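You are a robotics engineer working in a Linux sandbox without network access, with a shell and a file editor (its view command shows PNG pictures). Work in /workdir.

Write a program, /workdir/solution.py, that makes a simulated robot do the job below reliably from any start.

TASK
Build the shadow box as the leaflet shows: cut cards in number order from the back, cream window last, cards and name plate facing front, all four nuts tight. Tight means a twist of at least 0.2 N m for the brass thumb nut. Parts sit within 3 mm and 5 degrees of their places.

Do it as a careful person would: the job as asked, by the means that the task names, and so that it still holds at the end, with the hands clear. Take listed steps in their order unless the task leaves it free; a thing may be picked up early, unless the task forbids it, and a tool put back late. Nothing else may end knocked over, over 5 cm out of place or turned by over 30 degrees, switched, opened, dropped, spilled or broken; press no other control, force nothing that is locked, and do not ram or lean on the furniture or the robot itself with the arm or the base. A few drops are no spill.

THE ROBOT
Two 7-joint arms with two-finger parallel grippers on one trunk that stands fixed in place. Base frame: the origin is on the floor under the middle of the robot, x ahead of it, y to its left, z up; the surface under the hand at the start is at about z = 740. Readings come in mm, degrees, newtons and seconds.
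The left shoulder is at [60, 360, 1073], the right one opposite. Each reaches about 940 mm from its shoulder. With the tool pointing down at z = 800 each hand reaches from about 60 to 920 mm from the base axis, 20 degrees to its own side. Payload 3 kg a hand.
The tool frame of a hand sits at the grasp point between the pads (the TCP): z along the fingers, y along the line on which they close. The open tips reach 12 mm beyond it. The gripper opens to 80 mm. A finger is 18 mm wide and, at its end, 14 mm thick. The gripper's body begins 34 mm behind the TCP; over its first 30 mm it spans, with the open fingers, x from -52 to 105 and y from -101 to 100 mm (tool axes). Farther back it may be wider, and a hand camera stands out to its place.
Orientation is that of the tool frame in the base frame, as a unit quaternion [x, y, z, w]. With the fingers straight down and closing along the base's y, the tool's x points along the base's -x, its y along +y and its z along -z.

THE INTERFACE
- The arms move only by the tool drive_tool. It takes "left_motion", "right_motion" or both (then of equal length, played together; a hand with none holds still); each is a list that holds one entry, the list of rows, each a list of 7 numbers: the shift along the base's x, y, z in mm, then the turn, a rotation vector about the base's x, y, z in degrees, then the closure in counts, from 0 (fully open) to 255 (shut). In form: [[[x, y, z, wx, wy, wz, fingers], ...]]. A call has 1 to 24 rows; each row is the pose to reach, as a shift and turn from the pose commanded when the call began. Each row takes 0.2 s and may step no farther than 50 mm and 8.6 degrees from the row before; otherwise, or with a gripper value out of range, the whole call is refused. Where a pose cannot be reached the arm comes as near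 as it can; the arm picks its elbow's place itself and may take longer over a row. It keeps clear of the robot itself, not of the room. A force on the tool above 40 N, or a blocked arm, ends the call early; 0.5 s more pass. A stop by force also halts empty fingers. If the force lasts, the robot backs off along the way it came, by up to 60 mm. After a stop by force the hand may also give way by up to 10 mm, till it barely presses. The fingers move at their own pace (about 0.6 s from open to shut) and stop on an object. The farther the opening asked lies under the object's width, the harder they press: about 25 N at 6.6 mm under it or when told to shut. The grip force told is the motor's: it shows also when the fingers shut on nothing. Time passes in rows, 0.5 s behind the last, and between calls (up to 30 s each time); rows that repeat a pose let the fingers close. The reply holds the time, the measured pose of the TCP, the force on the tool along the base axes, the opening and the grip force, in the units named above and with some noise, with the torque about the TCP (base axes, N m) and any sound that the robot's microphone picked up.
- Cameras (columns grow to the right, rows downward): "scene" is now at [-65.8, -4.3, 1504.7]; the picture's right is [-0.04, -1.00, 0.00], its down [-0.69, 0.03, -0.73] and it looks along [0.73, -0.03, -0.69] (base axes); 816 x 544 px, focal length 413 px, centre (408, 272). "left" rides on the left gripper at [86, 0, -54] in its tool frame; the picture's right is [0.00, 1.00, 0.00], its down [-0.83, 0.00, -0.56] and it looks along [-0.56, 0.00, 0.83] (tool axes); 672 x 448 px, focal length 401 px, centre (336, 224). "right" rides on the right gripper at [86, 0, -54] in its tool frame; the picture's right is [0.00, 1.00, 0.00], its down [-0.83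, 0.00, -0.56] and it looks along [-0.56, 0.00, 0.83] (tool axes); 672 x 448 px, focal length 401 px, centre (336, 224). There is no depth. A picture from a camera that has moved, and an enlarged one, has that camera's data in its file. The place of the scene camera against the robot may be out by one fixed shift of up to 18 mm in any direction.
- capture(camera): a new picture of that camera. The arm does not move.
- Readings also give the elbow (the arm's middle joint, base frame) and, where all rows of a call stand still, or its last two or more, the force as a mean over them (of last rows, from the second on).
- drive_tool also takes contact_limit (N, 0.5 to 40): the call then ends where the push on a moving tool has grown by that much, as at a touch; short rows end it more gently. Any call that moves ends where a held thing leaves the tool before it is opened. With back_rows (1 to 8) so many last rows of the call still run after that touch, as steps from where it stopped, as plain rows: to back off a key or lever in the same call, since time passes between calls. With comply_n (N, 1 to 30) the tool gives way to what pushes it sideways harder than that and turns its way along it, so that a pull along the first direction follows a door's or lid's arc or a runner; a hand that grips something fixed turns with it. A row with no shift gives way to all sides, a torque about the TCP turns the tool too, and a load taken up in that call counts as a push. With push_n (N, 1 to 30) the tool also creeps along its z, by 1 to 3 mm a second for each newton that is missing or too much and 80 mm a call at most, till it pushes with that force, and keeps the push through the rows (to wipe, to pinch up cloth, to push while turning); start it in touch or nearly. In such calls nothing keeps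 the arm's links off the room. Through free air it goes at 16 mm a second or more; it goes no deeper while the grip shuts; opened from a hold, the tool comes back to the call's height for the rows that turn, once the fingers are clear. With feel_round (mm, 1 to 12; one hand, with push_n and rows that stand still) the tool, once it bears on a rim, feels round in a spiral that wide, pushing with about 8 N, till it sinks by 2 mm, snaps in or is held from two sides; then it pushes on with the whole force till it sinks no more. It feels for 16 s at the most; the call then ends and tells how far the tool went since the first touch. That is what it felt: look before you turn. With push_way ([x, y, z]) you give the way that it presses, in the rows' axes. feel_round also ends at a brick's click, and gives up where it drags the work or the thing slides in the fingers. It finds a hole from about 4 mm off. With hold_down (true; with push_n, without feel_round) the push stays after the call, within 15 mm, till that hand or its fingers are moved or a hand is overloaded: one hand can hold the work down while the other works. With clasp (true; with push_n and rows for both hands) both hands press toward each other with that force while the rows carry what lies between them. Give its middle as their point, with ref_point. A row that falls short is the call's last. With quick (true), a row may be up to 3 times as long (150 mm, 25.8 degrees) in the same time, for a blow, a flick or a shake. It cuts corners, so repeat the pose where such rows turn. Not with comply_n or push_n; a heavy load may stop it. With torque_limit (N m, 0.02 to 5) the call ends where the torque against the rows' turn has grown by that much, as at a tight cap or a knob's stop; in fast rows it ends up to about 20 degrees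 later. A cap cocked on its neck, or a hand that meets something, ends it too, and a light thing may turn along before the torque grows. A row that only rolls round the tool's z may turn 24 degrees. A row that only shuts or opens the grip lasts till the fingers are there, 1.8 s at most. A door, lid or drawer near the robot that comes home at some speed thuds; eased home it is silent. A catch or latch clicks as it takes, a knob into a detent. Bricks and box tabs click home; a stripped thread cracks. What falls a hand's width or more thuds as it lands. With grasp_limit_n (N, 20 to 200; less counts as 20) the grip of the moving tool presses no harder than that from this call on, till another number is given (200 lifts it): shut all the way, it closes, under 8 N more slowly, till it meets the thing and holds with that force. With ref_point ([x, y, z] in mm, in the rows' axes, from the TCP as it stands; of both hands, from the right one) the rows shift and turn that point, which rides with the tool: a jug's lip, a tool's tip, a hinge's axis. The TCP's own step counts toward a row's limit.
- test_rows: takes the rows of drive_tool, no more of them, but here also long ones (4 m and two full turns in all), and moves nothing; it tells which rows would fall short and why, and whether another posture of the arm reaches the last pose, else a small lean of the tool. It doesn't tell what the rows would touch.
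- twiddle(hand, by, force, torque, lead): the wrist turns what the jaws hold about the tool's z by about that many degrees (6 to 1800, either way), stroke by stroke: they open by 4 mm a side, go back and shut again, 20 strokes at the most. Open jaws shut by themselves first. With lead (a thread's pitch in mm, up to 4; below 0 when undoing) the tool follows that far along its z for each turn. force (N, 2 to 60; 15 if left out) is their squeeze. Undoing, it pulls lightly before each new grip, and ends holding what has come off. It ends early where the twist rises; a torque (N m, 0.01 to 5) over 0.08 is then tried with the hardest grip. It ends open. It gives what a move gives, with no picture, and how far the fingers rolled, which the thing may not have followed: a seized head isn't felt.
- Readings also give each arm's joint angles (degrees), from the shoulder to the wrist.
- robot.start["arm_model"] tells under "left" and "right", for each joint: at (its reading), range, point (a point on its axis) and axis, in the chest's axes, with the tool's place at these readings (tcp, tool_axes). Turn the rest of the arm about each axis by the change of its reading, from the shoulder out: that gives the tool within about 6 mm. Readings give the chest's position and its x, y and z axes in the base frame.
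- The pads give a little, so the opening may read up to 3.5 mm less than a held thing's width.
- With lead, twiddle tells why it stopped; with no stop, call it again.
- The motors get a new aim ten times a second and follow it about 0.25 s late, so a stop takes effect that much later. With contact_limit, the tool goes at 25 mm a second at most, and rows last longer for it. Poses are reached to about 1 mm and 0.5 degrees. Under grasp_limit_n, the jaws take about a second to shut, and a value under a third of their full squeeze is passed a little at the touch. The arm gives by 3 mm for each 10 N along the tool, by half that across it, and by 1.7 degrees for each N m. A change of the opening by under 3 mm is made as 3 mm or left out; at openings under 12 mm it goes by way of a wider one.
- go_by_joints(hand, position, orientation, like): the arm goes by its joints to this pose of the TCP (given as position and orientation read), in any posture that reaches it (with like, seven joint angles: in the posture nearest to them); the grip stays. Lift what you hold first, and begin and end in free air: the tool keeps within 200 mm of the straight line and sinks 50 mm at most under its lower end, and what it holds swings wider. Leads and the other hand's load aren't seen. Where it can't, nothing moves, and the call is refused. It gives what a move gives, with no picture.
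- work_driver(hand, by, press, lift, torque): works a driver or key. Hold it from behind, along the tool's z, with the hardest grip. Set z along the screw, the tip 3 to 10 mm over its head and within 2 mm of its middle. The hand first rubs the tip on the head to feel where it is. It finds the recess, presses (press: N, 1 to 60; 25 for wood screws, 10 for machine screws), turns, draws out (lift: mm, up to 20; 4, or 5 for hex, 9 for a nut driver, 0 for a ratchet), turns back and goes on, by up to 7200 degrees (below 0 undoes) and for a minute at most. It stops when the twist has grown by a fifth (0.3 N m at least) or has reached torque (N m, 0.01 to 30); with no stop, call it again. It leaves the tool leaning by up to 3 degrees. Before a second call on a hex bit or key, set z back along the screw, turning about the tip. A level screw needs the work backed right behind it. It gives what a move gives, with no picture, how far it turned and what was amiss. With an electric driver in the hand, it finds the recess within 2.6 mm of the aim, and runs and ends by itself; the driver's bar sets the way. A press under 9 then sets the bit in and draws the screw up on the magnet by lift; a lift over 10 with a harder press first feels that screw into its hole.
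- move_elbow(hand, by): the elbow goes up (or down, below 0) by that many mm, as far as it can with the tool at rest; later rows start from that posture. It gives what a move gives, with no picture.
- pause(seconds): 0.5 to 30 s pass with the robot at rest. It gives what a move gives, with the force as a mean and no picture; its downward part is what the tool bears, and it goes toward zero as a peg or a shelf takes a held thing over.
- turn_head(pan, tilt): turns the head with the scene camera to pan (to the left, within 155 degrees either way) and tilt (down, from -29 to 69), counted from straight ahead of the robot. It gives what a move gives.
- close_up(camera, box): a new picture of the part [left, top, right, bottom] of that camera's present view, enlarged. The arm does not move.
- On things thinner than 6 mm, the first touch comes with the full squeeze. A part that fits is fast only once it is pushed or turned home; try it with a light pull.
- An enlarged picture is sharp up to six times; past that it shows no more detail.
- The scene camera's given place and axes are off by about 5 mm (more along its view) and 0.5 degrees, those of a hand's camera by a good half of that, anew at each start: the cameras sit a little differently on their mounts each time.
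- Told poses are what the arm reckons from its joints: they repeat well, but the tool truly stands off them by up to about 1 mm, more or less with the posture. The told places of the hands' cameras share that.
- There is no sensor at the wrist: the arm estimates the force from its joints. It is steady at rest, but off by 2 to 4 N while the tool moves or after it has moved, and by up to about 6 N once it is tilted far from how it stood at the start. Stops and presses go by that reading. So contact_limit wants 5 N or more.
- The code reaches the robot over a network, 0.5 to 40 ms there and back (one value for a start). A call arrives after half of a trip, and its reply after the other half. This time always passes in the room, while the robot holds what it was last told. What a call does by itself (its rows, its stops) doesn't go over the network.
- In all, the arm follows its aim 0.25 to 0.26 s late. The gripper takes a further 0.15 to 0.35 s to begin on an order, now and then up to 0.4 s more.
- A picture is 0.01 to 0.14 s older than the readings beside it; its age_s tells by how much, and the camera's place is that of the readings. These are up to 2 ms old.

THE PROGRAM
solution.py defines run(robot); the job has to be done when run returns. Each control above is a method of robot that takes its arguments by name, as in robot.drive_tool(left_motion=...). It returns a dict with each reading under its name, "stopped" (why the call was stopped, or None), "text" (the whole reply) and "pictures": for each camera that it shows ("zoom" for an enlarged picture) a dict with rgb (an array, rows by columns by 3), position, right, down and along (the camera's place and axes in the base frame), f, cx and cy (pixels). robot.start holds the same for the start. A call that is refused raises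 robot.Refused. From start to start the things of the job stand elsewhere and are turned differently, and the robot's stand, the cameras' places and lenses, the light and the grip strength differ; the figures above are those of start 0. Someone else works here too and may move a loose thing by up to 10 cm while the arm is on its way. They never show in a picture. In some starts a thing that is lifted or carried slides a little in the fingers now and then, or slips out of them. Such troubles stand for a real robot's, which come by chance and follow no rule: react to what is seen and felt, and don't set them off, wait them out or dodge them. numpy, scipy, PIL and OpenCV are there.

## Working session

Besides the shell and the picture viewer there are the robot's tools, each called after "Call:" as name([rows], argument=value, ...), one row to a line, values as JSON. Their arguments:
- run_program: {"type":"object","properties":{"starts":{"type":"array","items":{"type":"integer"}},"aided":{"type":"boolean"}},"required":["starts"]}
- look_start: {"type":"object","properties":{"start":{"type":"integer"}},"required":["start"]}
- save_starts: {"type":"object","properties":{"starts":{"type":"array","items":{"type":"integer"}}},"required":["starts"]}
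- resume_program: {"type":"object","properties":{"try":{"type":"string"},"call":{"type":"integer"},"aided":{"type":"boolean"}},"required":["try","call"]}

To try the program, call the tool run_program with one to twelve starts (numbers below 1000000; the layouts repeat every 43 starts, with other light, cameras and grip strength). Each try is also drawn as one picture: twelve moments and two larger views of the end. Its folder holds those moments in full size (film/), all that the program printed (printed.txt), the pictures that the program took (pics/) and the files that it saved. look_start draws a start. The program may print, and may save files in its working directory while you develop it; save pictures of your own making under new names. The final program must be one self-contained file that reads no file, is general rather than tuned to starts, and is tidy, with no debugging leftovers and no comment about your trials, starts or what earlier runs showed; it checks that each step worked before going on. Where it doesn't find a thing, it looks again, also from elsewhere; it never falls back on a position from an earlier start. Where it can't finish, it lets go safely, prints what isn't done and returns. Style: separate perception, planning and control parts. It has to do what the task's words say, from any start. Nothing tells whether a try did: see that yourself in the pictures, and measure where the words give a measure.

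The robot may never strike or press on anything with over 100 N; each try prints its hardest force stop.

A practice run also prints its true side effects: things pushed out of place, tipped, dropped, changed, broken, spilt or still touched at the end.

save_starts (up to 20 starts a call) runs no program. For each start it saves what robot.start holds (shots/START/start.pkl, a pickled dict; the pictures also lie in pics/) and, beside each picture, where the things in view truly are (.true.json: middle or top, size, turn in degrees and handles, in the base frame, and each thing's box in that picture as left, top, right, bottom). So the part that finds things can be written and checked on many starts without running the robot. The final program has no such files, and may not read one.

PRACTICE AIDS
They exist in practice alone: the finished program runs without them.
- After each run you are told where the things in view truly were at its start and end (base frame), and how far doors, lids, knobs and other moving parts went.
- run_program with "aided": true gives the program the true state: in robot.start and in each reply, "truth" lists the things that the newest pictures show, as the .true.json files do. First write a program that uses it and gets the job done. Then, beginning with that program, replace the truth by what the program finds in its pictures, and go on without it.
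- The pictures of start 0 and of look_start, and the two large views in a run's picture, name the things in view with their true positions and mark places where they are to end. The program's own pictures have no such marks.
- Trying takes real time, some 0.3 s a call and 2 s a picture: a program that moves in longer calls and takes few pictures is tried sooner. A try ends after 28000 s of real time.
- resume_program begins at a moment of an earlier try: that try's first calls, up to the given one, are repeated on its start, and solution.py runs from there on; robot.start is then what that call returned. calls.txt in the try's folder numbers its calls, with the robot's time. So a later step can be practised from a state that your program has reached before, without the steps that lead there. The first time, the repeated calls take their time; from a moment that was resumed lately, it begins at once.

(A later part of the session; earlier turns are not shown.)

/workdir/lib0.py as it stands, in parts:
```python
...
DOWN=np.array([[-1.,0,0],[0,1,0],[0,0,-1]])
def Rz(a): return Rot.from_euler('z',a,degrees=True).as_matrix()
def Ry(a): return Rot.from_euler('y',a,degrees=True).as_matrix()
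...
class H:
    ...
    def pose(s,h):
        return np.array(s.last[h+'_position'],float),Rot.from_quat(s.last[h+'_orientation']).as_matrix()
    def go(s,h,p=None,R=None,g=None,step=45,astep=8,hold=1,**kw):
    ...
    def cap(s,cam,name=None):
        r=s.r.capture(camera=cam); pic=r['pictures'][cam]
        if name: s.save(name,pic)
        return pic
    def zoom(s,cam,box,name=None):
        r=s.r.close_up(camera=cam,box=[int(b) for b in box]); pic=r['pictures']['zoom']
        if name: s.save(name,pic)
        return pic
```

View /workdir/runs/004_start0/leaf.png

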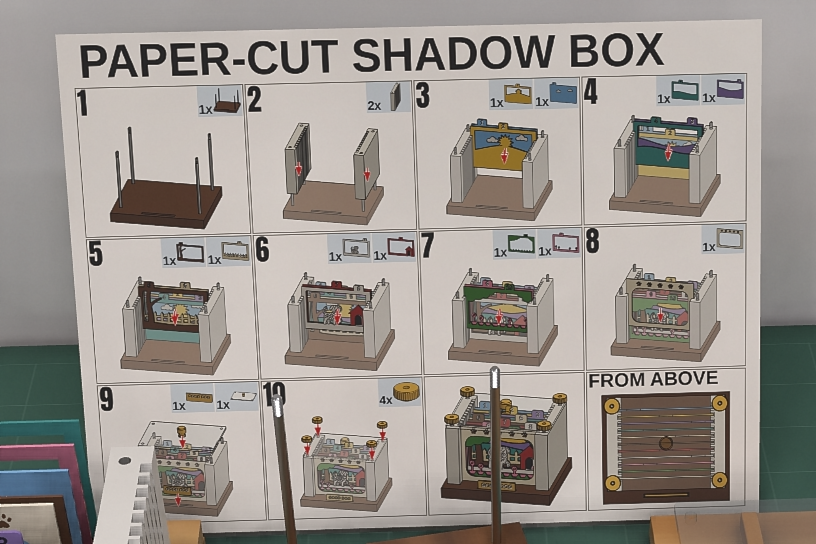

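View /workdir/runs/004_start0/rack.png

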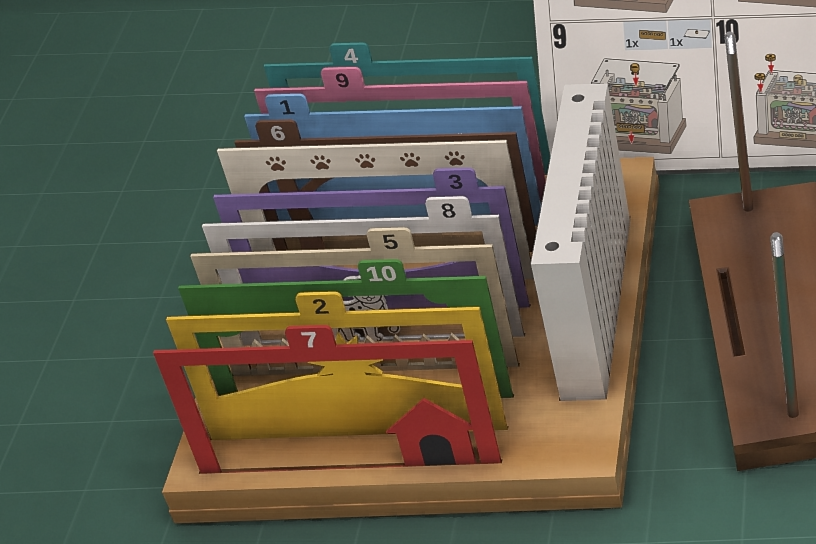

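View /workdir/runs/004_start0/base.png

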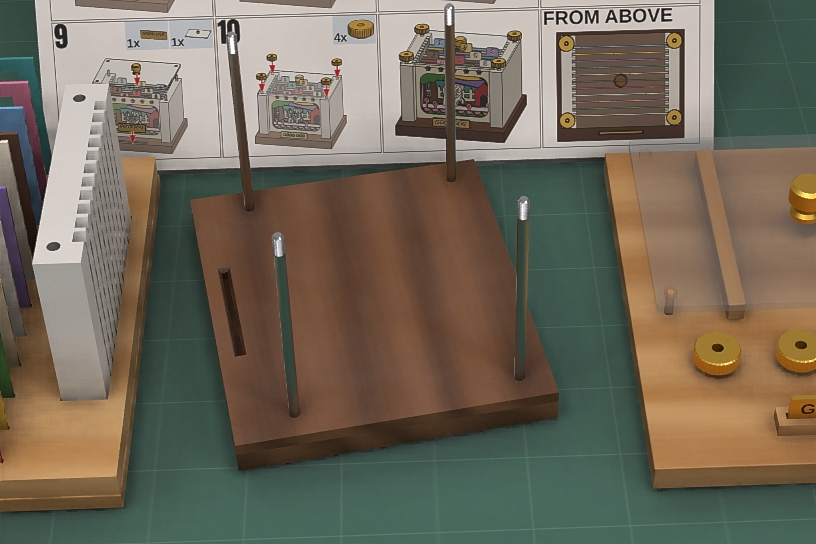

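View /workdir/runs/004_start0/tray.png

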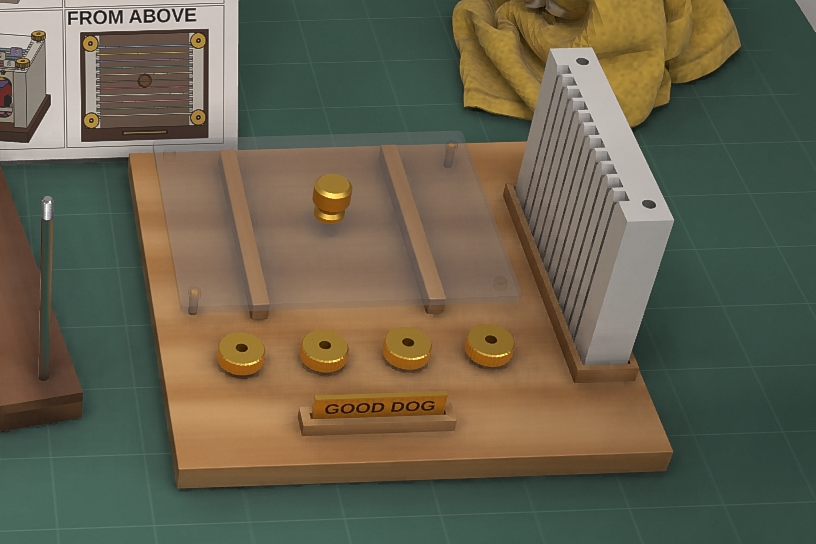

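View /workdir/runs/004_start0/film.png

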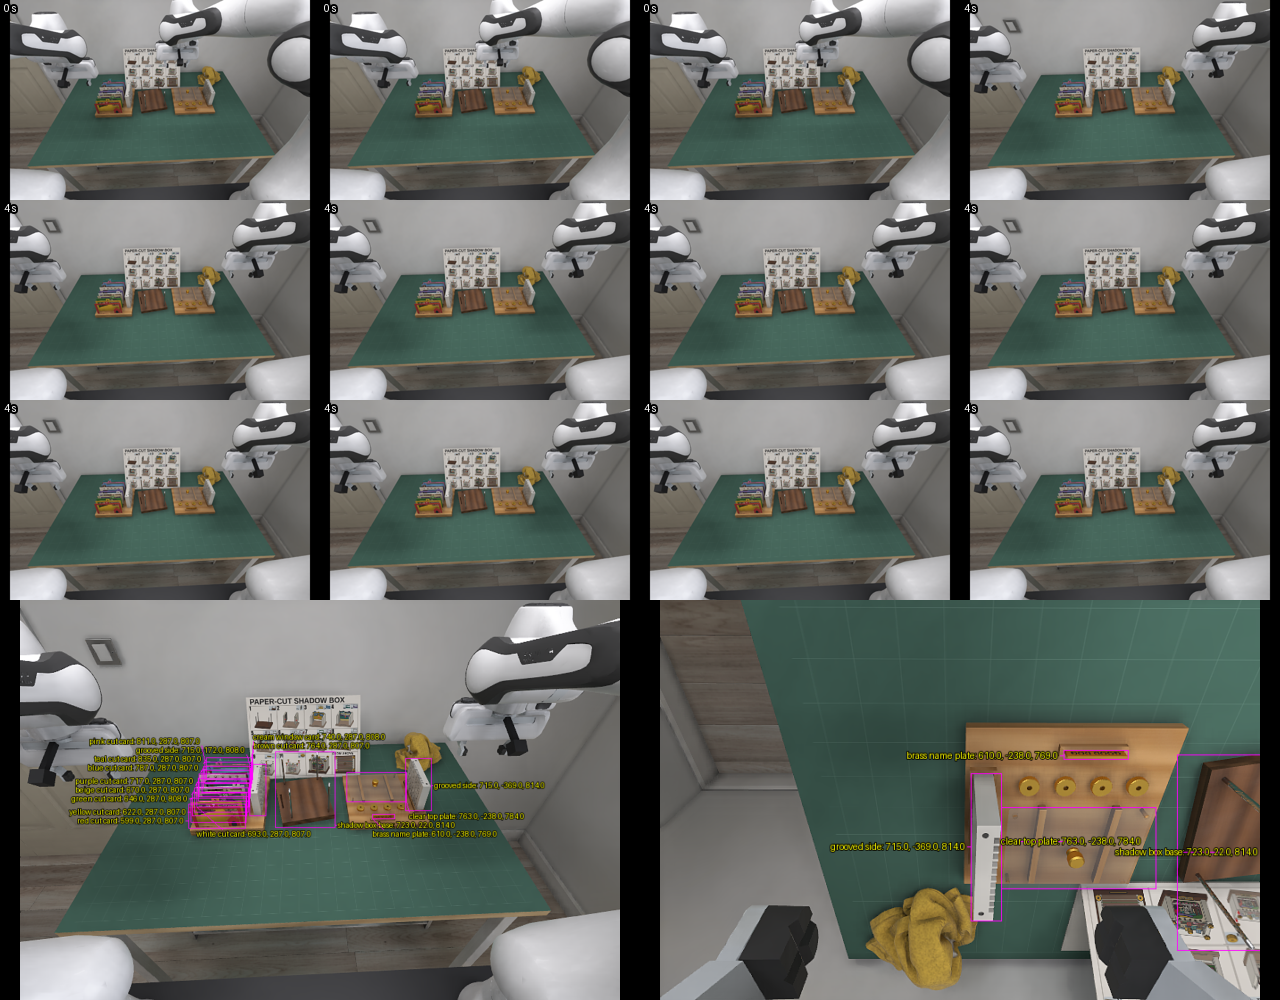

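```bash
cd /workdir/runs/004_start0; python3 -c "
import cv2,numpy as np
a=[cv2.imread(f'leaf{i}.png') for i in (1,2,3,4)]
print([x.shape for x in a])
cv2.imwrite('/tmp/a.png',np.vstack([np.hstack(a[:2]),np.hstack(a[2:])]))"; cat calls.txt; cat leaf.json; ls . pics film
```

```text
[(544, 816, 3), (544, 816, 3), (544, 816, 3), (544, 816, 3)]
1 2.3 s drive_tool
2 3.6 s drive_tool
3 3.6 s capture
4 3.7 s close_up
5 3.8 s close_up
6 3.8 s close_up
7 3.9 s close_up
8 3.9 s close_up
9 4.0 s close_up
10 4.0 s close_up
11 4.0 s close_up
{"position": [-65.7, -4.3, 1504.7], "right": [-0.0429, -0.9991, 0.0], "down": [-0.6855, 0.0295, -0.7275], "along": [0.7268, -0.0312, -0.6861], "f": 1872.5, "cx": 512.3, "cy": 666.4, "age_s": 0.047}.:
base.json
base.png
calls.txt
film
film.png
leaf.json
leaf.png
leaf1.json
leaf1.png
leaf2.json
leaf2.png
leaf3.json
leaf3.png
leaf4.json
leaf4.png
pics
printed.txt
rack.json
rack.png
s0.json
s0.png
solution.py
tray.json
tray.png

film:
00_0s.png
01_0s.png
02_0s.png
03_4s.png
04_4s.png
05_4s.png
06_4s.png
07_4s.png
08_4s.png
09_4s.png
10_4s.png
11_4s.png

pics:
000_left.json
000_left.png
000_right.json
000_right.png
000_scene.json
000_scene.png
003_scene.json
003_scene.png
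004_zoom.json
004_zoom.png
005_zoom.json
005_zoom.png
006_zoom.json
006_zoom.png
007_zoom.json
007_zoom.png
008_zoom.json
008_zoom.png
009_zoom.json
009_zoom.png
010_zoom.json
010_zoom.png
011_zoom.json
011_zoom.png
```

View /tmp/a.png

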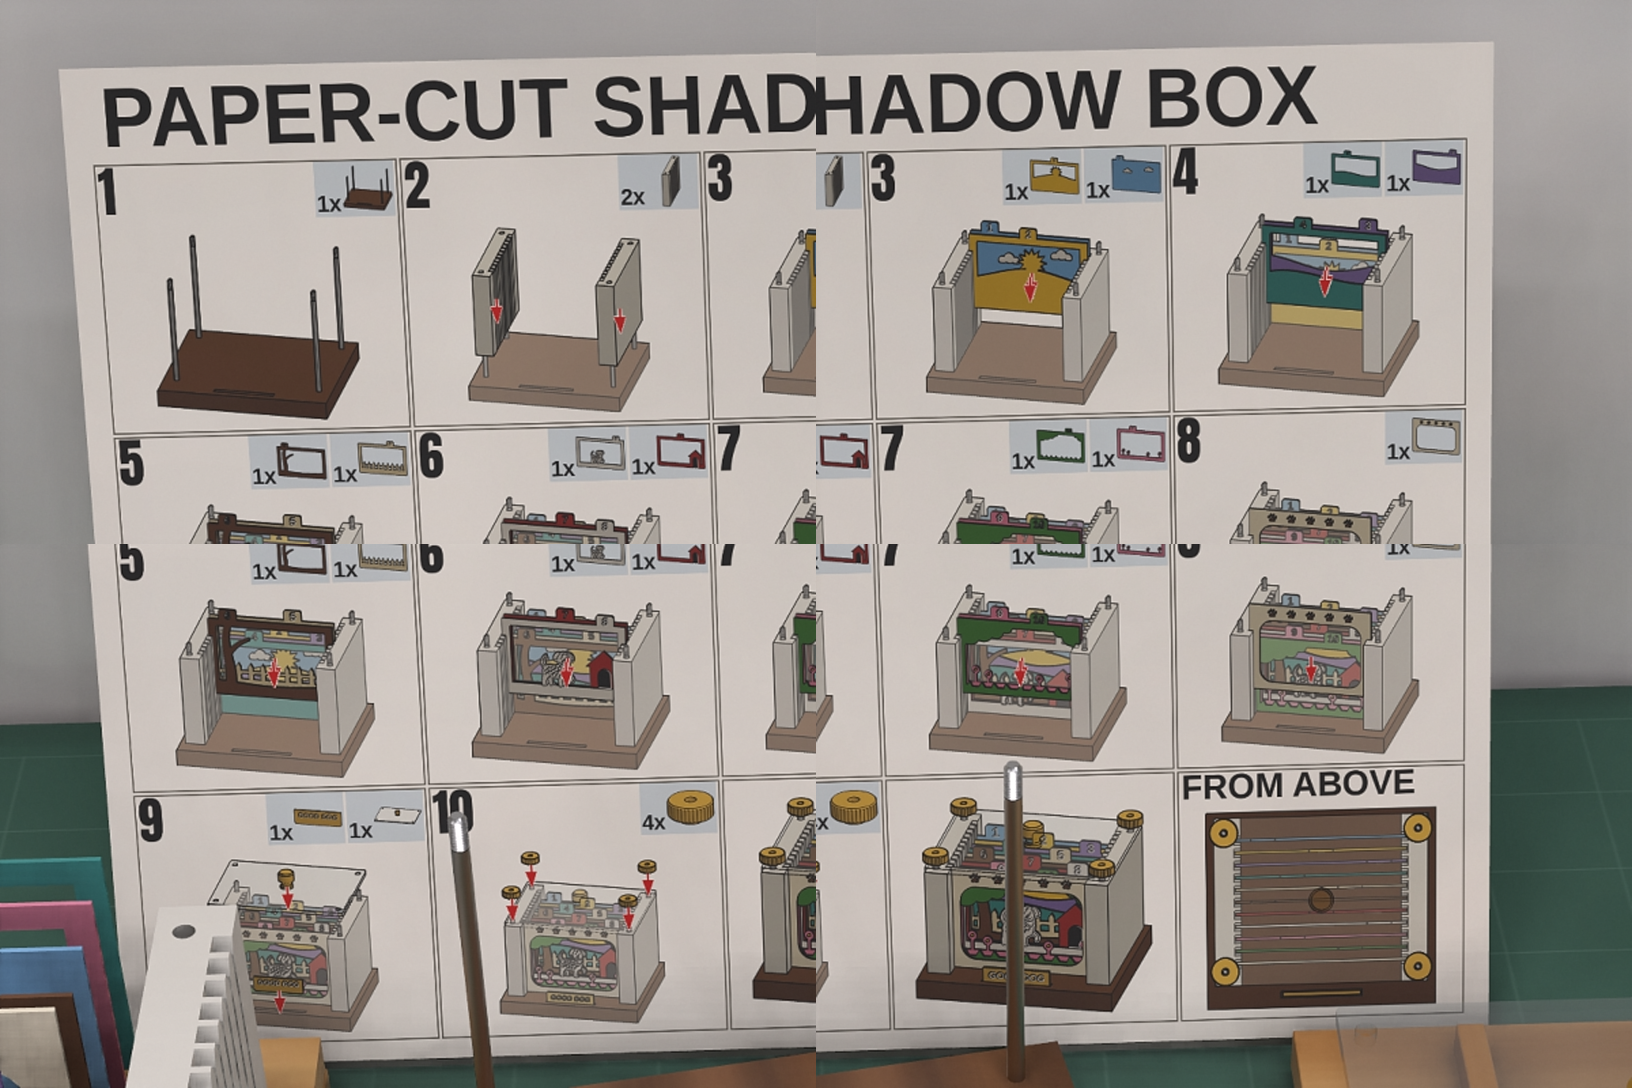

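```bash
cd /workdir; cat >> lib0.py <<'E'
CAMP=np.array([86.,0,-54]); CAMA=np.array([-0.5624,0,0.8269])
def view_pose(target,dist,az=0,off=34.2):
    "camera looks at target from dist, heading az, 'off' degrees from the vertical"
    R=Rz(az)@Ry(34.2-off)@DOWN
    return np.array(target)-dist*(R@CAMA)-R@CAMP,R
def proj(pic,P):
    d=np.array(P,float)-pic['position']
    z=d@pic['along']
    return np.stack([pic['cx']+pic['f']*(d@pic['right'])/z,pic['cy']+pic['f']*(d@pic['down'])/z],-1)
def handcam(h,hand):
    p,R=h.pose(hand); p0,R0=np.array(h.r.start[hand+'_position']),Rot.from_quat(h.r.start[hand+'_orientation']).as_matrix()
    c=h.r.start['pictures'][hand]; M=R@R0.T
    return dict(position=p+M@(c['position']-p0),right=M@c['right'],down=M@c['down'],along=M@c['along'],f=c['f'],cx=c['cx'],cy=c['cy'])
def zoom_at(h,hand,P,k,name):
    u,v=proj(handcam(h,hand),P); w,hh=336/k,224/k
    u=np.clip(u,w,672-w); v=np.clip(v,hh,448-hh)
    return h.zoom(hand,[u-w,v-hh,u+w,v+hh],name)
E
cat > solution.py <<'E'
import sys,os
sys.path.insert(0,'/workdir')
from lib0 import *
def run(robot):
    h=H(robot)
    T={t['name']+str(i):t for i,t in enumerate(robot.start['truth'])}
    print(robot.start['truth'][:3])
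    h.go('left',[450,450,1100])
    def look(hand,t,d,az,off,name,zs=()):
        p,R=view_pose(t,d,az,off); print(name,p.round())
        h.go(hand,p,R,hold=2); h.cap(hand,name)
        for i,(P,k) in enumerate(zs): zoom_at(h,hand,P,k,f'{name}_z{i}')
    look('right',[665,-469,870],210,0,5,'sideR',[([665,-469,870],2),([610,-469,870],6),([665,-469,870],6),([720,-469,870],6)])
    look('right',[660,-338,770],300,0,5,'tray',[([600,-338,770],3),([713,-338,790],3)])
    look('right',[677,-104,800],320,0,5,'base',[([620,-104,756],3),([620,-188,889],6)])
    look('right',[677,-104,820],320,0,50,'base2',[([620,-188,880],6),([600,-104,756],3)])
    look('right',[620,-338,770],250,0,55,'tray2',[([600,-338,770],3),([713,-338,790],6),([610,-320,765],6)])
    h.go('right',[450,-450,1100],DOWN)
    look('left',[667,160,860],300,0,8,'rack',[([665,72,864],3)])
    look('left',[640,187,830],330,0,55,'rack2',[([549,187,810],2)])
E
```

```text
(no output)
```

Call:
run_program(starts=[6], aided=true)

```text
start 6: the program ran to its end; ended at 20 s after 31 calls; force stops 0; side effects: none; picture: runs/005_start6/film.png
truly, at the start (base frame, mm): shadow box base middle [677.0, -104.0, 814.0], turned -89.0 degrees; grooved side middle [665.0, 72.0, 808.0], turned 90.0 degrees; grooved side middle [665.0, -469.0, 814.0], turned -90.0 degrees; blue cut card middle [737.0, 187.0, 807.0], turned -90.0 degrees; yellow cut card middle [572.0, 187.0, 807.0], turned -90.0 degrees; purple cut card middle [667.0, 187.0, 807.0], turned -90.0 degrees; teal cut card middle [785.0, 187.0, 807.0], turned -90.0 degrees; beige cut card middle [620.0, 187.0, 807.0], turned -90.0 degrees; brown cut card middle [714.0, 187.0, 807.0], turned -90.0 degrees; red cut card middle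 [549.0, 187.0, 807.0], turned -90.0 degrees; white cut card middle [643.0, 187.0, 807.0], turned -90.0 degrees; pink cut card middle [761.0, 187.0, 807.0], turned -90.0 degrees; green cut card middle [596.0, 187.0, 808.0], turned -90.0 degrees; cream window card middle [690.0, 187.0, 808.0], turned -90.0 degrees; clear top plate middle [713.0, -338.0, 784.0], turned -90.0 degrees; brass name plate middle [560.0, -338.0, 769.0], turned -90.0 degrees
truly, at the end (base frame, mm): shadow box base middle [677.0, -104.0, 814.0], turned -89.0 degrees; grooved side middle [665.0, 72.0, 808.0], turned 90.0 degrees; grooved side middle [665.0, -469.0, 814.0], turned -90.0 degrees; blue cut card middle [737.0, 187.0, 807.0], turned -90.0 degrees; yellow cut card middle [572.0, 187.0, 807.0], turned -90.0 degrees; purple cut card middle [667.0, 187.0, 807.0], turned -90.0 degrees; teal cut card middle [785.0, 187.0, 807.0], turned -90.0 degrees; beige cut card middle [620.0, 187.0, 807.0], turned -90.0 degrees; brown cut card middle [714.0, 187.0, 807.0], turned -90.0 degrees; red cut card middle [549.0, 187.0, 807.0], turned -90.0 degrees; white cut card middle [643.0, 187.0, 807.0], turned -90.0 degrees; pink cut card middle [761.0, 187.0, 807.0], turned -90.0 degrees; green cut card middle [596.0, 187.0, 808.0], turned -90.0 degrees; cream window card middle [690.0, 187.0, 808.0], turned -90.0 degrees; clear top plate middle [713.0, -338.0, 784.0], turned -90.0 degrees; brass name plate middle [560.0, -338.0, 769.0], turned -90.0 degrees
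_force: 0.0
left_joint angles: [-3.1, -27.6, -8.8, 141.8, -4.5, 65.7, -9.0]
left_elbow: [-14.8, 369.1, 1390.8]
right_position: [526.8, -114.7, 994.4]
right_orientation: [0.003, 0.991, 0.001, 0.136]
right_ft_force: [0.6, 0.5, 0.7]
right_mean force: [-0.4, 0.86, 0.82]
right_moment: [-0.14, 0.11, 0.03]
right_gripper_width: 80.0
right_gripper_force: 0.0
right_joint angles: [18.4, -2.9, 10.2, 138.6, -13.3, 31.1, 39.6]
right_elbow: [117.3, -326.0, 1392.9]
right joints allow a turn about the tool's z of: [80.0, -250.0]
chest position: [-0.0, -0.1, 1073.1]
chest axes: [[1.0, -0.0001, 0.0], [0.0001, 1.0, 0.0], [0.0, 0.0, 1.0]]
head pan, tilt: [-5.5, 44.4]
tray2 [ 515. -338.  893.]
short right [ -3.  -10.9  -2.8] time: 12.8
left_position: [450.0, 449.5, 1099.7]
left_orientation: [0.0, 1.0, 0.0, -0.001]
left_ft_force: [0.8, -0.5, -0.6]
left_mean force: [0.63, -0.7, -0.54]
left_moment: [0.03, 0.12, 0.09]
left_gripper_width: 80.0
left_gripper_force: 0.1
left_joint angles: [-3.1, -27.5, -8.8, 141.7, -4.5, 65.7, -9.0]
left_elbow: [-14.1, 369.0, 1391.1]
right_position: [511.7, -348.9, 890.6]
right_orientation: [0.0, 0.983, 0.0, 0.181]
right_ft_force: [0.2, 1.6, 1.2]
right_mean force: [0.4, 0.6, 0.67]
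right_moment: [-0.16, 0.08, -0.15]
right_gripper_width: 80.0
right_gripper_force: 0.0
right_joint angles: [3.6, 1.4, -3.9, 159.0, -8.5, -1.3, 8.2]
right_elbow: [150.0, -360.0, 1387.0]
right joints allow a turn about the tool's z of: [170.0, -270.0]
chest position: [0.1, -0.0, 1073.1]
chest axes: [[1.0, 0.0, 0.0], [0.0, 1.0, -0.0001], [0.0, 0.0001, 1.0]]
head pan, tilt: [-5.5, 44.4]
short right [ -2.7 -10.8  -2.7] time: 14.8
left_position: [449.9, 449.5, 1099.7]
left_orientation: [-0.001, 1.0, 0.0, -0.001]
left_ft_force: [1.1, -0.3, -1.3]
left_moment: [0.14, 0.12, 0.15]
left_gripper_width: 80.0
left_gripper_force: 0.0
left_joint angles: [-3.1, -27.5, -8.8, 141.8, -4.5, 65.7, -9.0]
left_elbow: [-14.1, 369.0, 1391.1]
right_position: [447.3, -460.8, 1097.3]
right_orientation: [-0.001, 1.0, 0.0, 0.002]
right_ft_force: [-0.1, 1.0, 0.5]
right_moment: [-0.14, 0.03, -0.06]
right_gripper_width: 80.0
right_gripper_force: 0.0
right_joint angles: [-2.9, -27.7, -10.5, 142.2, -5.3, 65.0, -10.1]
right_elbow: [-16.0, -371.2, 1390.0]
right joints allow a turn about the tool's z of: [140.0, -250.0]
chest position: [-0.0, -0.1, 1073.1]
chest axes: [[1.0, -0.0001, 0.0001], [0.0001, 1.0, -0.0001], [-0.0001, 0.0001, 1.0]]
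head pan, tilt: [-5.5, 44.4]
rack [ 678.  160. 1071.]
rack2 [469. 187. 999.]
```

```bash
cd /workdir/runs/005_start6; grep -E "^(short|side|tray|base|rack|STOP)" printed.txt; cat > /workdir/mont.py <<'E'
import sys,cv2,numpy as np
def mont(files,cols,out='/tmp/a.png',scale=1.0):
    ims=[cv2.imread(f) if isinstance(f,str) else f for f in files]
    if scale!=1: ims=[cv2.resize(i,None,fx=scale,fy=scale,interpolation=cv2.INTER_AREA) for i in ims]
    H=max(i.shape[0] for i in ims);W=max(i.shape[1] for i in ims)
    rows=(len(ims)+cols-1)//cols
    o=np.zeros((rows*H,cols*W,3),np.uint8)
    for k,i in enumerate(ims): o[k//cols*H:k//cols*H+i.shape[0],k%cols*W:k%cols*W+i.shape[1]]=i
    cv2.imwrite(out,o)
if __name__=='__main__':
    mont(sys.argv[4:],int(sys.argv[2]),sys.argv[1],float(sys.argv[3]))
E
python3 /workdir/mont.py /tmp/a.png 2 1 sideR_z0.png sideR_z1.png sideR_z2.png sideR_z3.png;  python3 /workdir/mont.py /tmp/b.png 2 1 tray.png tray_z0.png tray_z1.png tray2.png tray2_z1.png tray2_z2.png
```

```text
sideR [ 695. -469.  990.]
tray [ 682. -338.  980.]
base [ 698. -104. 1030.]
short right [ -1.8 -10.3  -3.4] time: 7.7
base2 [ 529. -104.  997.]
short right [ -2.4 -10.7  -2.7] time: 10.5
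tray2 [ 515. -338.  893.]
short right [ -3.  -10.9  -2.8] time: 12.8
short right [ -2.7 -10.8  -2.7] time: 14.8
rack [ 678.  160. 1071.]
rack2 [469. 187. 999.]
```

View /tmp/a.png

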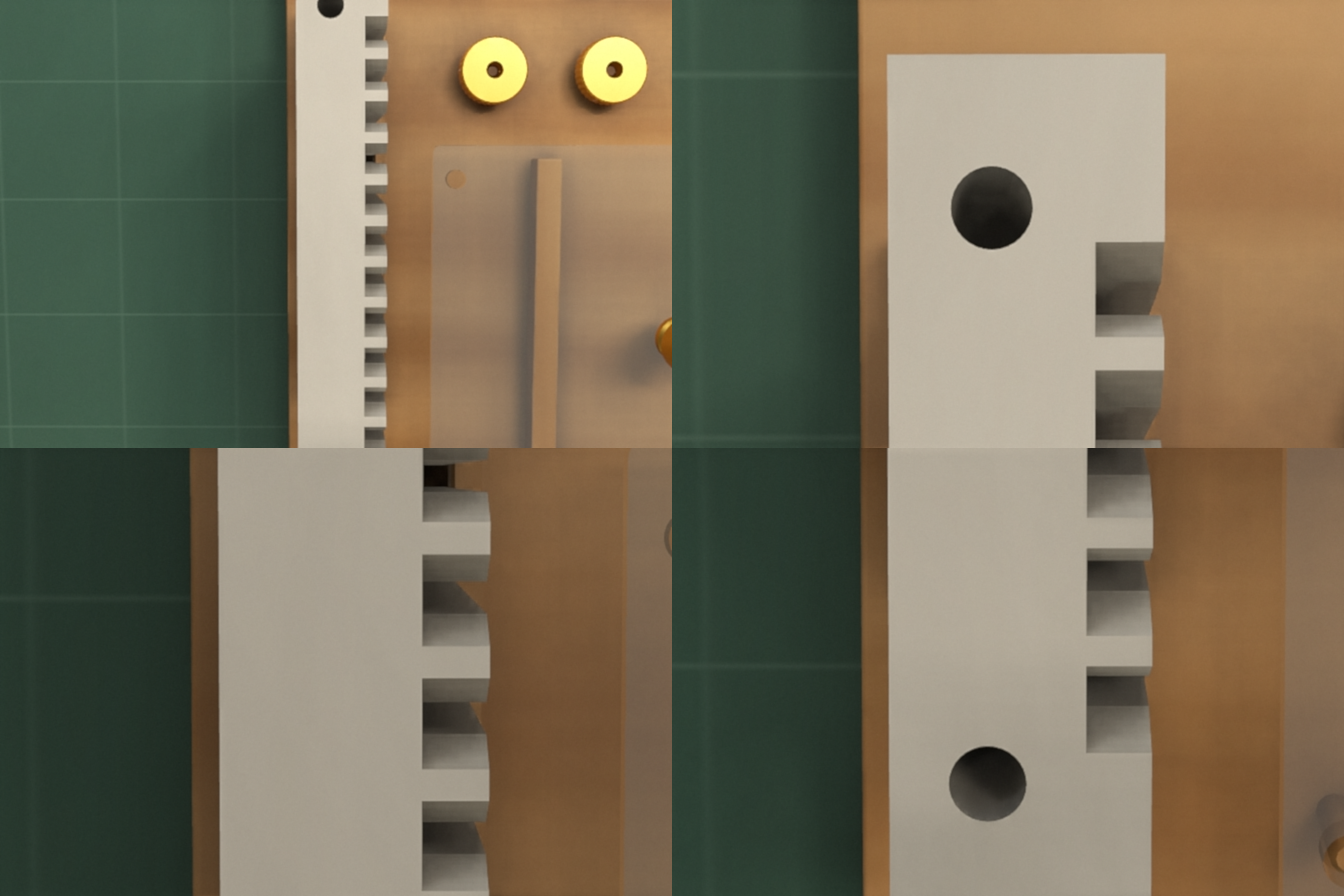

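View /tmp/b.png

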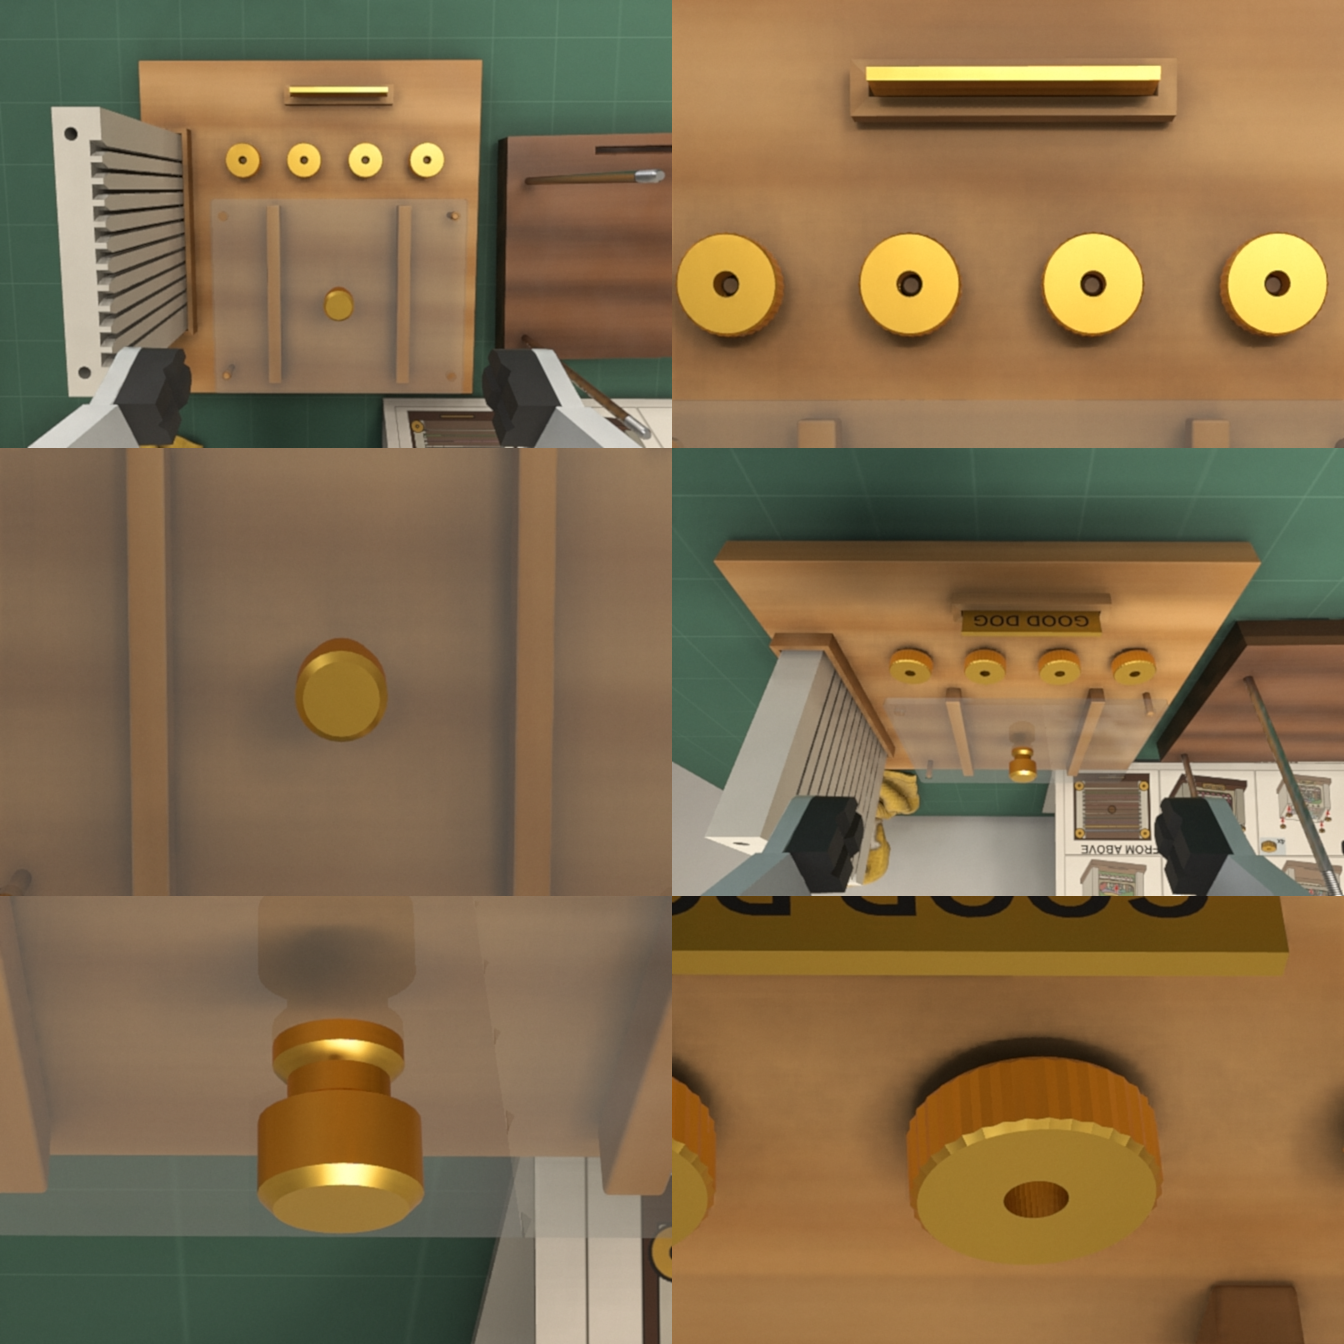

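```bash
cd /workdir/runs/005_start6; python3 /workdir/mont.py /tmp/a.png 2 1 base.png base_z0.png base_z1.png base2.png base2_z0.png base2_z1.png;  python3 /workdir/mont.py /tmp/b.png 2 1 rack.png rack_z0.png rack2.png rack2_z0.png
```

```text
(no output)
```

View /tmp/a.png

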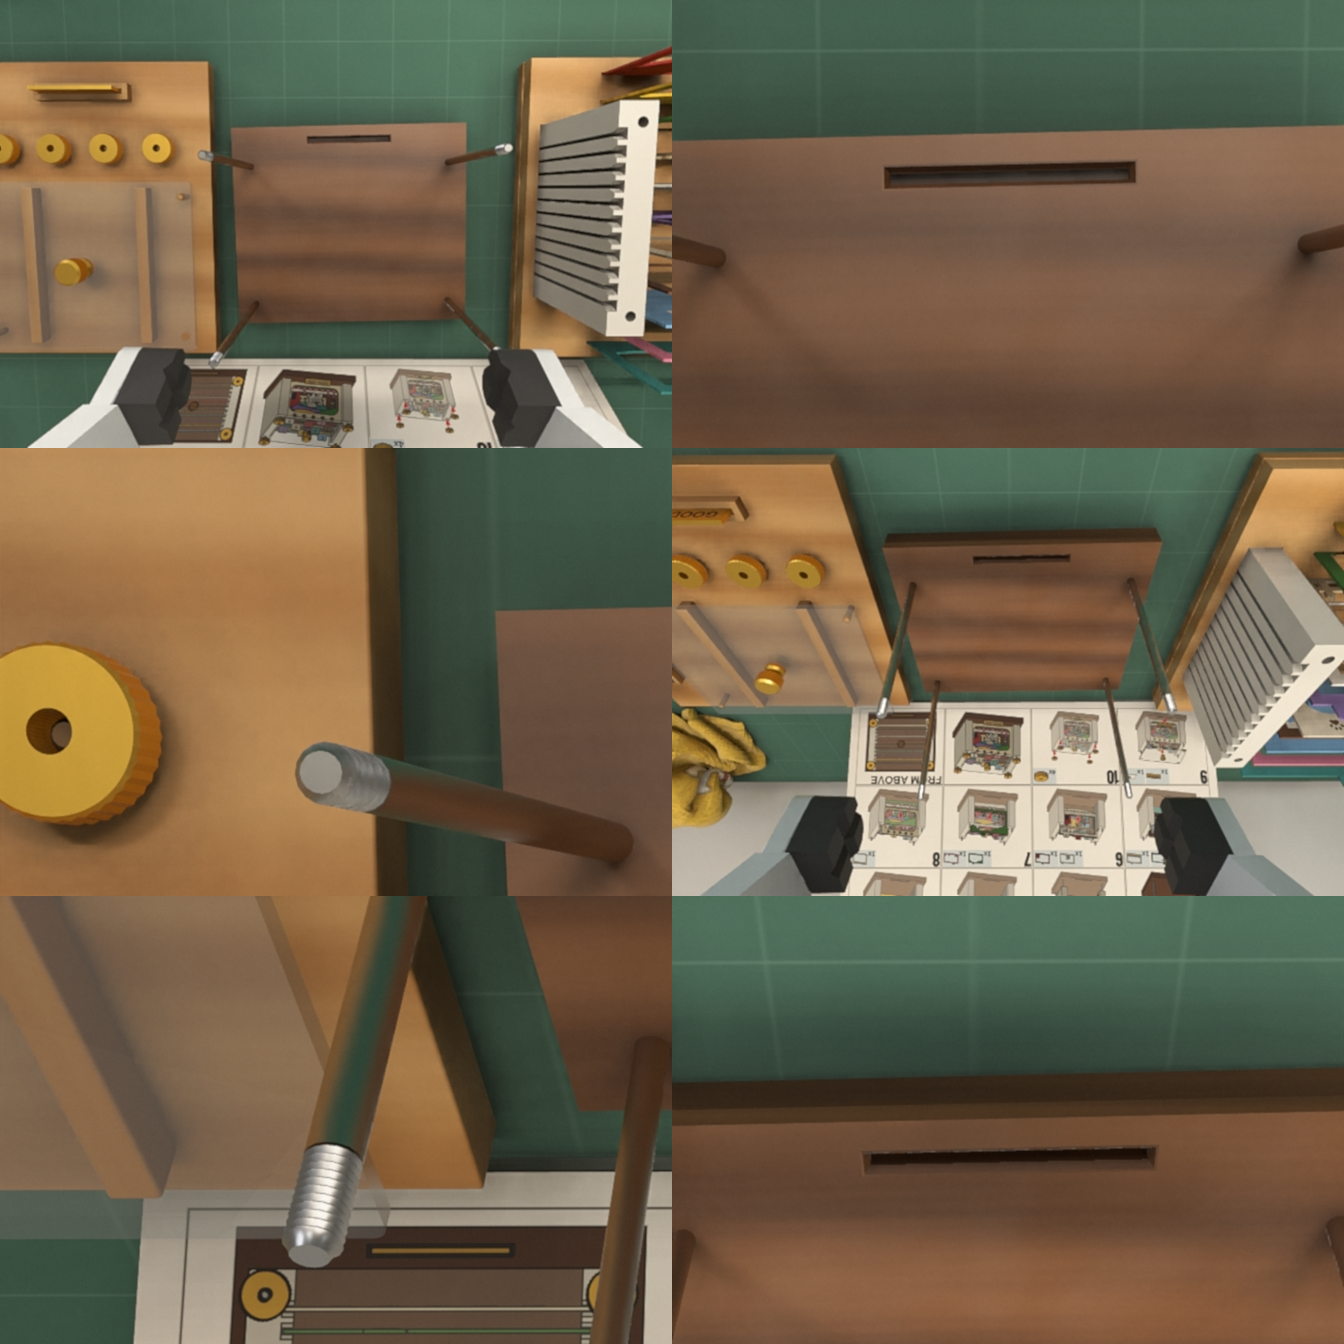

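View /tmp/b.png

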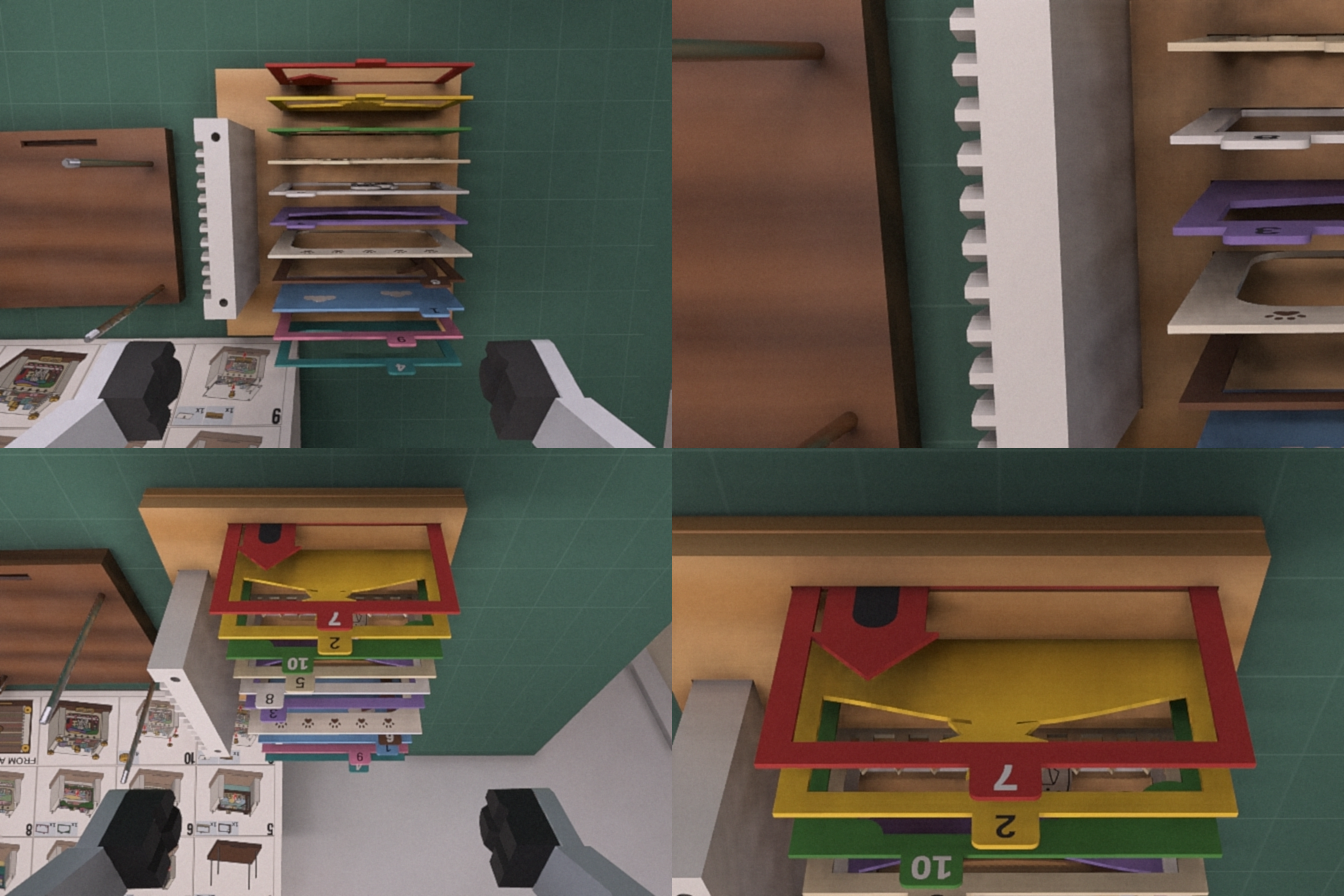

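```bash
cd /workdir; cat > geo.py <<'E'
import numpy as np, json, cv2
def load(n):
    n=n[:-4] if n.endswith('.png') else n
    p={k:(np.array(v) if isinstance(v,list) else v) for k,v in json.load(open(n+'.json')).items()}
    p['rgb']=cv2.imread(n+'.png')[:,:,::-1].copy(); return p
def ray(p,u,v): 
    d=p['along']+(u-p['cx'])/p['f']*p['right']+(v-p['cy'])/p['f']*p['down']; return d/np.linalg.norm(d)
def onz(p,u,v,z,ax=2):
    d=ray(p,u,v); return (p['position']+d*(z-p['position'][ax])/d[ax]).round(2)
def tri(*obs):
    A=np.zeros((3,3));b=np.zeros(3)
    for p,u,v in obs:
        d=ray(p,u,v);M=np.eye(3)-np.outer(d,d);A+=M;b+=M@p['position']
    return np.linalg.solve(A,b).round(2)
E
python3 -c "
from geo import *
import os; os.chdir('runs/005_start6')
a=load('sideR_z1'); print({k:v for k,v in a.items() if k!='rgb'})
for n,(u,v) in dict(c0=(887.5-672,54.5),c1=(1165.5-672,54),hl=(950.5-672,207.5),hr=(1032.5-672,207.5),ht=(991.5-672,166),hb=(991.5-672,249),g0=(1095-672,242),g1=(1095-672,337),g2=(1095-672,370)).items(): print(n,onz(a,u,v,870))
a=load('sideR_z3')
for n,(u,v) in dict(hl=(949-672,784-448),hr=(1026-672,784-448),g0=(1087-672,753-448),g1=(1087-672,667-448),g2=(1087-672,635.5-448),e=(888-672,300),e2=(1152-672,330)).items(): print(n,onz(a,u,v,870))
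a=load('sideR_z2')
for n,(u,v) in dict(a=(423,522-448),b=(423,554-448),c=(423,646-448),d=(423,678-448),w0=(425,464-448),w1=(425,487-448)).items(): print(n,onz(a,u,v,870))
a=load('tray')
print('tray corners',[onz(a,u,v,758) for u,v in [(139,60),(482,60),(474,393)]])
print('side holes',[onz(a,u,v,870) for u,v in [(70.5,133.5),(84.5,372.5)]])
print('side corners',[onz(a,u,v,870) for u,v in [(52,107),(100,108),(68,396.5)]])
print('plate holes',[onz(a,u,v,774) for u,v in [(223,216),(453,215),(230,374),(451,377)]])
a=load('tray_z0');b=load('tray2_z2')
print('nut',tri((a,911-672,283),(b,1036-672,1199-896)))
for z in (768,):print('nuts',[onz(a,u-672,v,z) for u,v in [(727,283.5),(910,283.5),(1093,283),(1276,283),(860,283.5),(960,283.5),(897,283),(923,283)]])
print('name',[onz(a,u-672,v,780) for u,v in [(866,67),(1161,66),(866,81),(1161,80)]])
a=load('base');b=load('base2')
for n,x,y in [('c0',(231,128),(882.5-672,548-448)),('c1',(466,122.5),(1162-672,541-448)),('c2',(238,324),(918-672,692-448)),('tip0',(202,155),(883-672,713-448)),('tip1',(509,148),(1171-672,707-448)),('tip2',(213,362),(921-672,796-448)),('foot0',(250,166),(913-672,586-448)),('foot1',(448,163),(1130-672,582-448))]: print(n,tri((a,*x),(b,*y)))
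a=load('base_z0');b=load('base2_z1')
for x,y in [((884,168),(862,1151)),((1136,162),(1158,1146)),((884,188),(866,1174)),((1136,182),(1154,1169))]: print('slot',tri((a,x[0]-672,x[1]),(b,y[0]-672,y[1]-896)))
a=load('base_z1');b=load('base2_z0')
print('tip',tri((a,320,773-448),(b,311,1254-896)), onz(a,300,773-448,889),onz(a,341,773-448,889))
a=load('rack2_z0')
for n,x in dict(tl=(755,769),tr=(1256,768),tab0=(970,790),tab1=(1042,790),tabtop=(1006,800),rail=(1000,742)).items(): print(n,onz(a,x[0]-672,x[1]-448,546.5,0))
"
```

```text
{'position': array([ 646.2, -468.8, 1080.2]), 'right': array([ 0.0042,  1.    , -0.0028]), 'down': array([ 0.996 , -0.004 ,  0.0891]), 'along': array([ 0.0891, -0.0032, -0.996 ]), 'f': 2408.5, 'cx': 336.0, 'cy': 878.0, 'age_s': 0.03}
c0 [ 594.66 -479.42  870.  ]
c1 [ 594.73 -455.79  870.  ]
hl [ 607.43 -474.15  870.  ]
hr [ 607.46 -467.14  870.  ]
ht [ 603.97 -470.62  870.  ]
hb [ 610.93 -470.66  870.  ]
g0 [ 610.38 -461.8   870.  ]
g1 [ 618.38 -461.8   870.  ]
g2 [ 621.18 -461.81  870.  ]
hl [ 729.65 -474.54  870.  ]
hr [ 729.67 -467.58  870.  ]
g0 [ 726.8  -462.06  870.  ]
g1 [ 718.83 -462.05  870.  ]
g2 [ 715.92 -462.05  870.  ]
e [ 726.28 -480.03  870.  ]
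e2 [ 729.15 -456.19  870.  ]
a [ 650.87 -461.84  870.  ]
b [ 653.65 -461.84  870.  ]
c [ 661.7  -461.85  870.  ]
d [ 664.51 -461.85  870.  ]
w0 [ 645.84 -461.66  870.  ]
w1 [ 647.83 -461.66  870.  ]
tray corners [array([ 537.28, -486.74,  758.  ]), array([ 538.44, -228.72,  758.  ]), array([ 799.49, -227.61,  758.  ])]
side holes [array([ 606.69, -468.51,  870.  ]), array([ 728.48, -468.93,  870.  ])]
side corners [array([ 593.93, -476.75,  870.  ]), array([ 594.51, -453.32,  870.  ]), array([ 741.44, -478.32,  870.  ])]
plate holes [array([ 654.13, -422.25,  774.  ]), array([ 653.94, -252.46,  774.  ]), array([ 775.45, -420.39,  774.  ]), array([ 778.17, -251.19,  774.  ])]
nut [ 609.36 -339.72  779.21]
nuts [array([ 612.75, -407.88,  768.  ]), array([ 612.92, -362.26,  768.  ]), array([ 612.96, -316.67,  768.  ]), array([ 613.13, -271.14,  768.  ]), array([ 612.87, -374.72,  768.  ]), array([ 612.96, -349.8 ,  768.  ]), array([ 612.78, -365.49,  768.  ]), array([ 612.8 , -359.02,  768.  ])]
name [array([ 563.24, -371.1 ,  780.  ]), array([ 563.31, -301.67,  780.  ]), array([ 566.46, -371.15,  780.  ]), array([ 566.52, -301.64,  780.  ])]
c0 [ 595.35 -206.05  764.46]
c1 [591.66  -2.84 763.9 ]
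c2 [ 768.97 -207.72  764.55]
tip0 [ 628.16 -189.95  888.09]
tip1 [625.13 -17.98 887.36]
tip2 [ 748.86 -187.74  888.43]
foot0 [ 628.07 -189.65  766.97]
foot1 [626.28 -18.45 766.24]
slot [ 603.03 -140.76  763.69]
slot [601.77 -67.63 764.37]
slot [ 608.87 -140.41  765.01]
slot [607.59 -67.93 765.64]
tip [ 628.22 -190.1   890.26] [ 628.22 -191.74  889.  ] [ 628.24 -187.88  889.  ]
tl [546.5  111.41 854.38]
tr [546.5  260.48 854.31]
tab0 [546.5  175.55 862.82]
tab1 [546.5  196.54 862.86]
tabtop [546.5  186.04 866.67]
rail [546.5  184.23 843.37]
```

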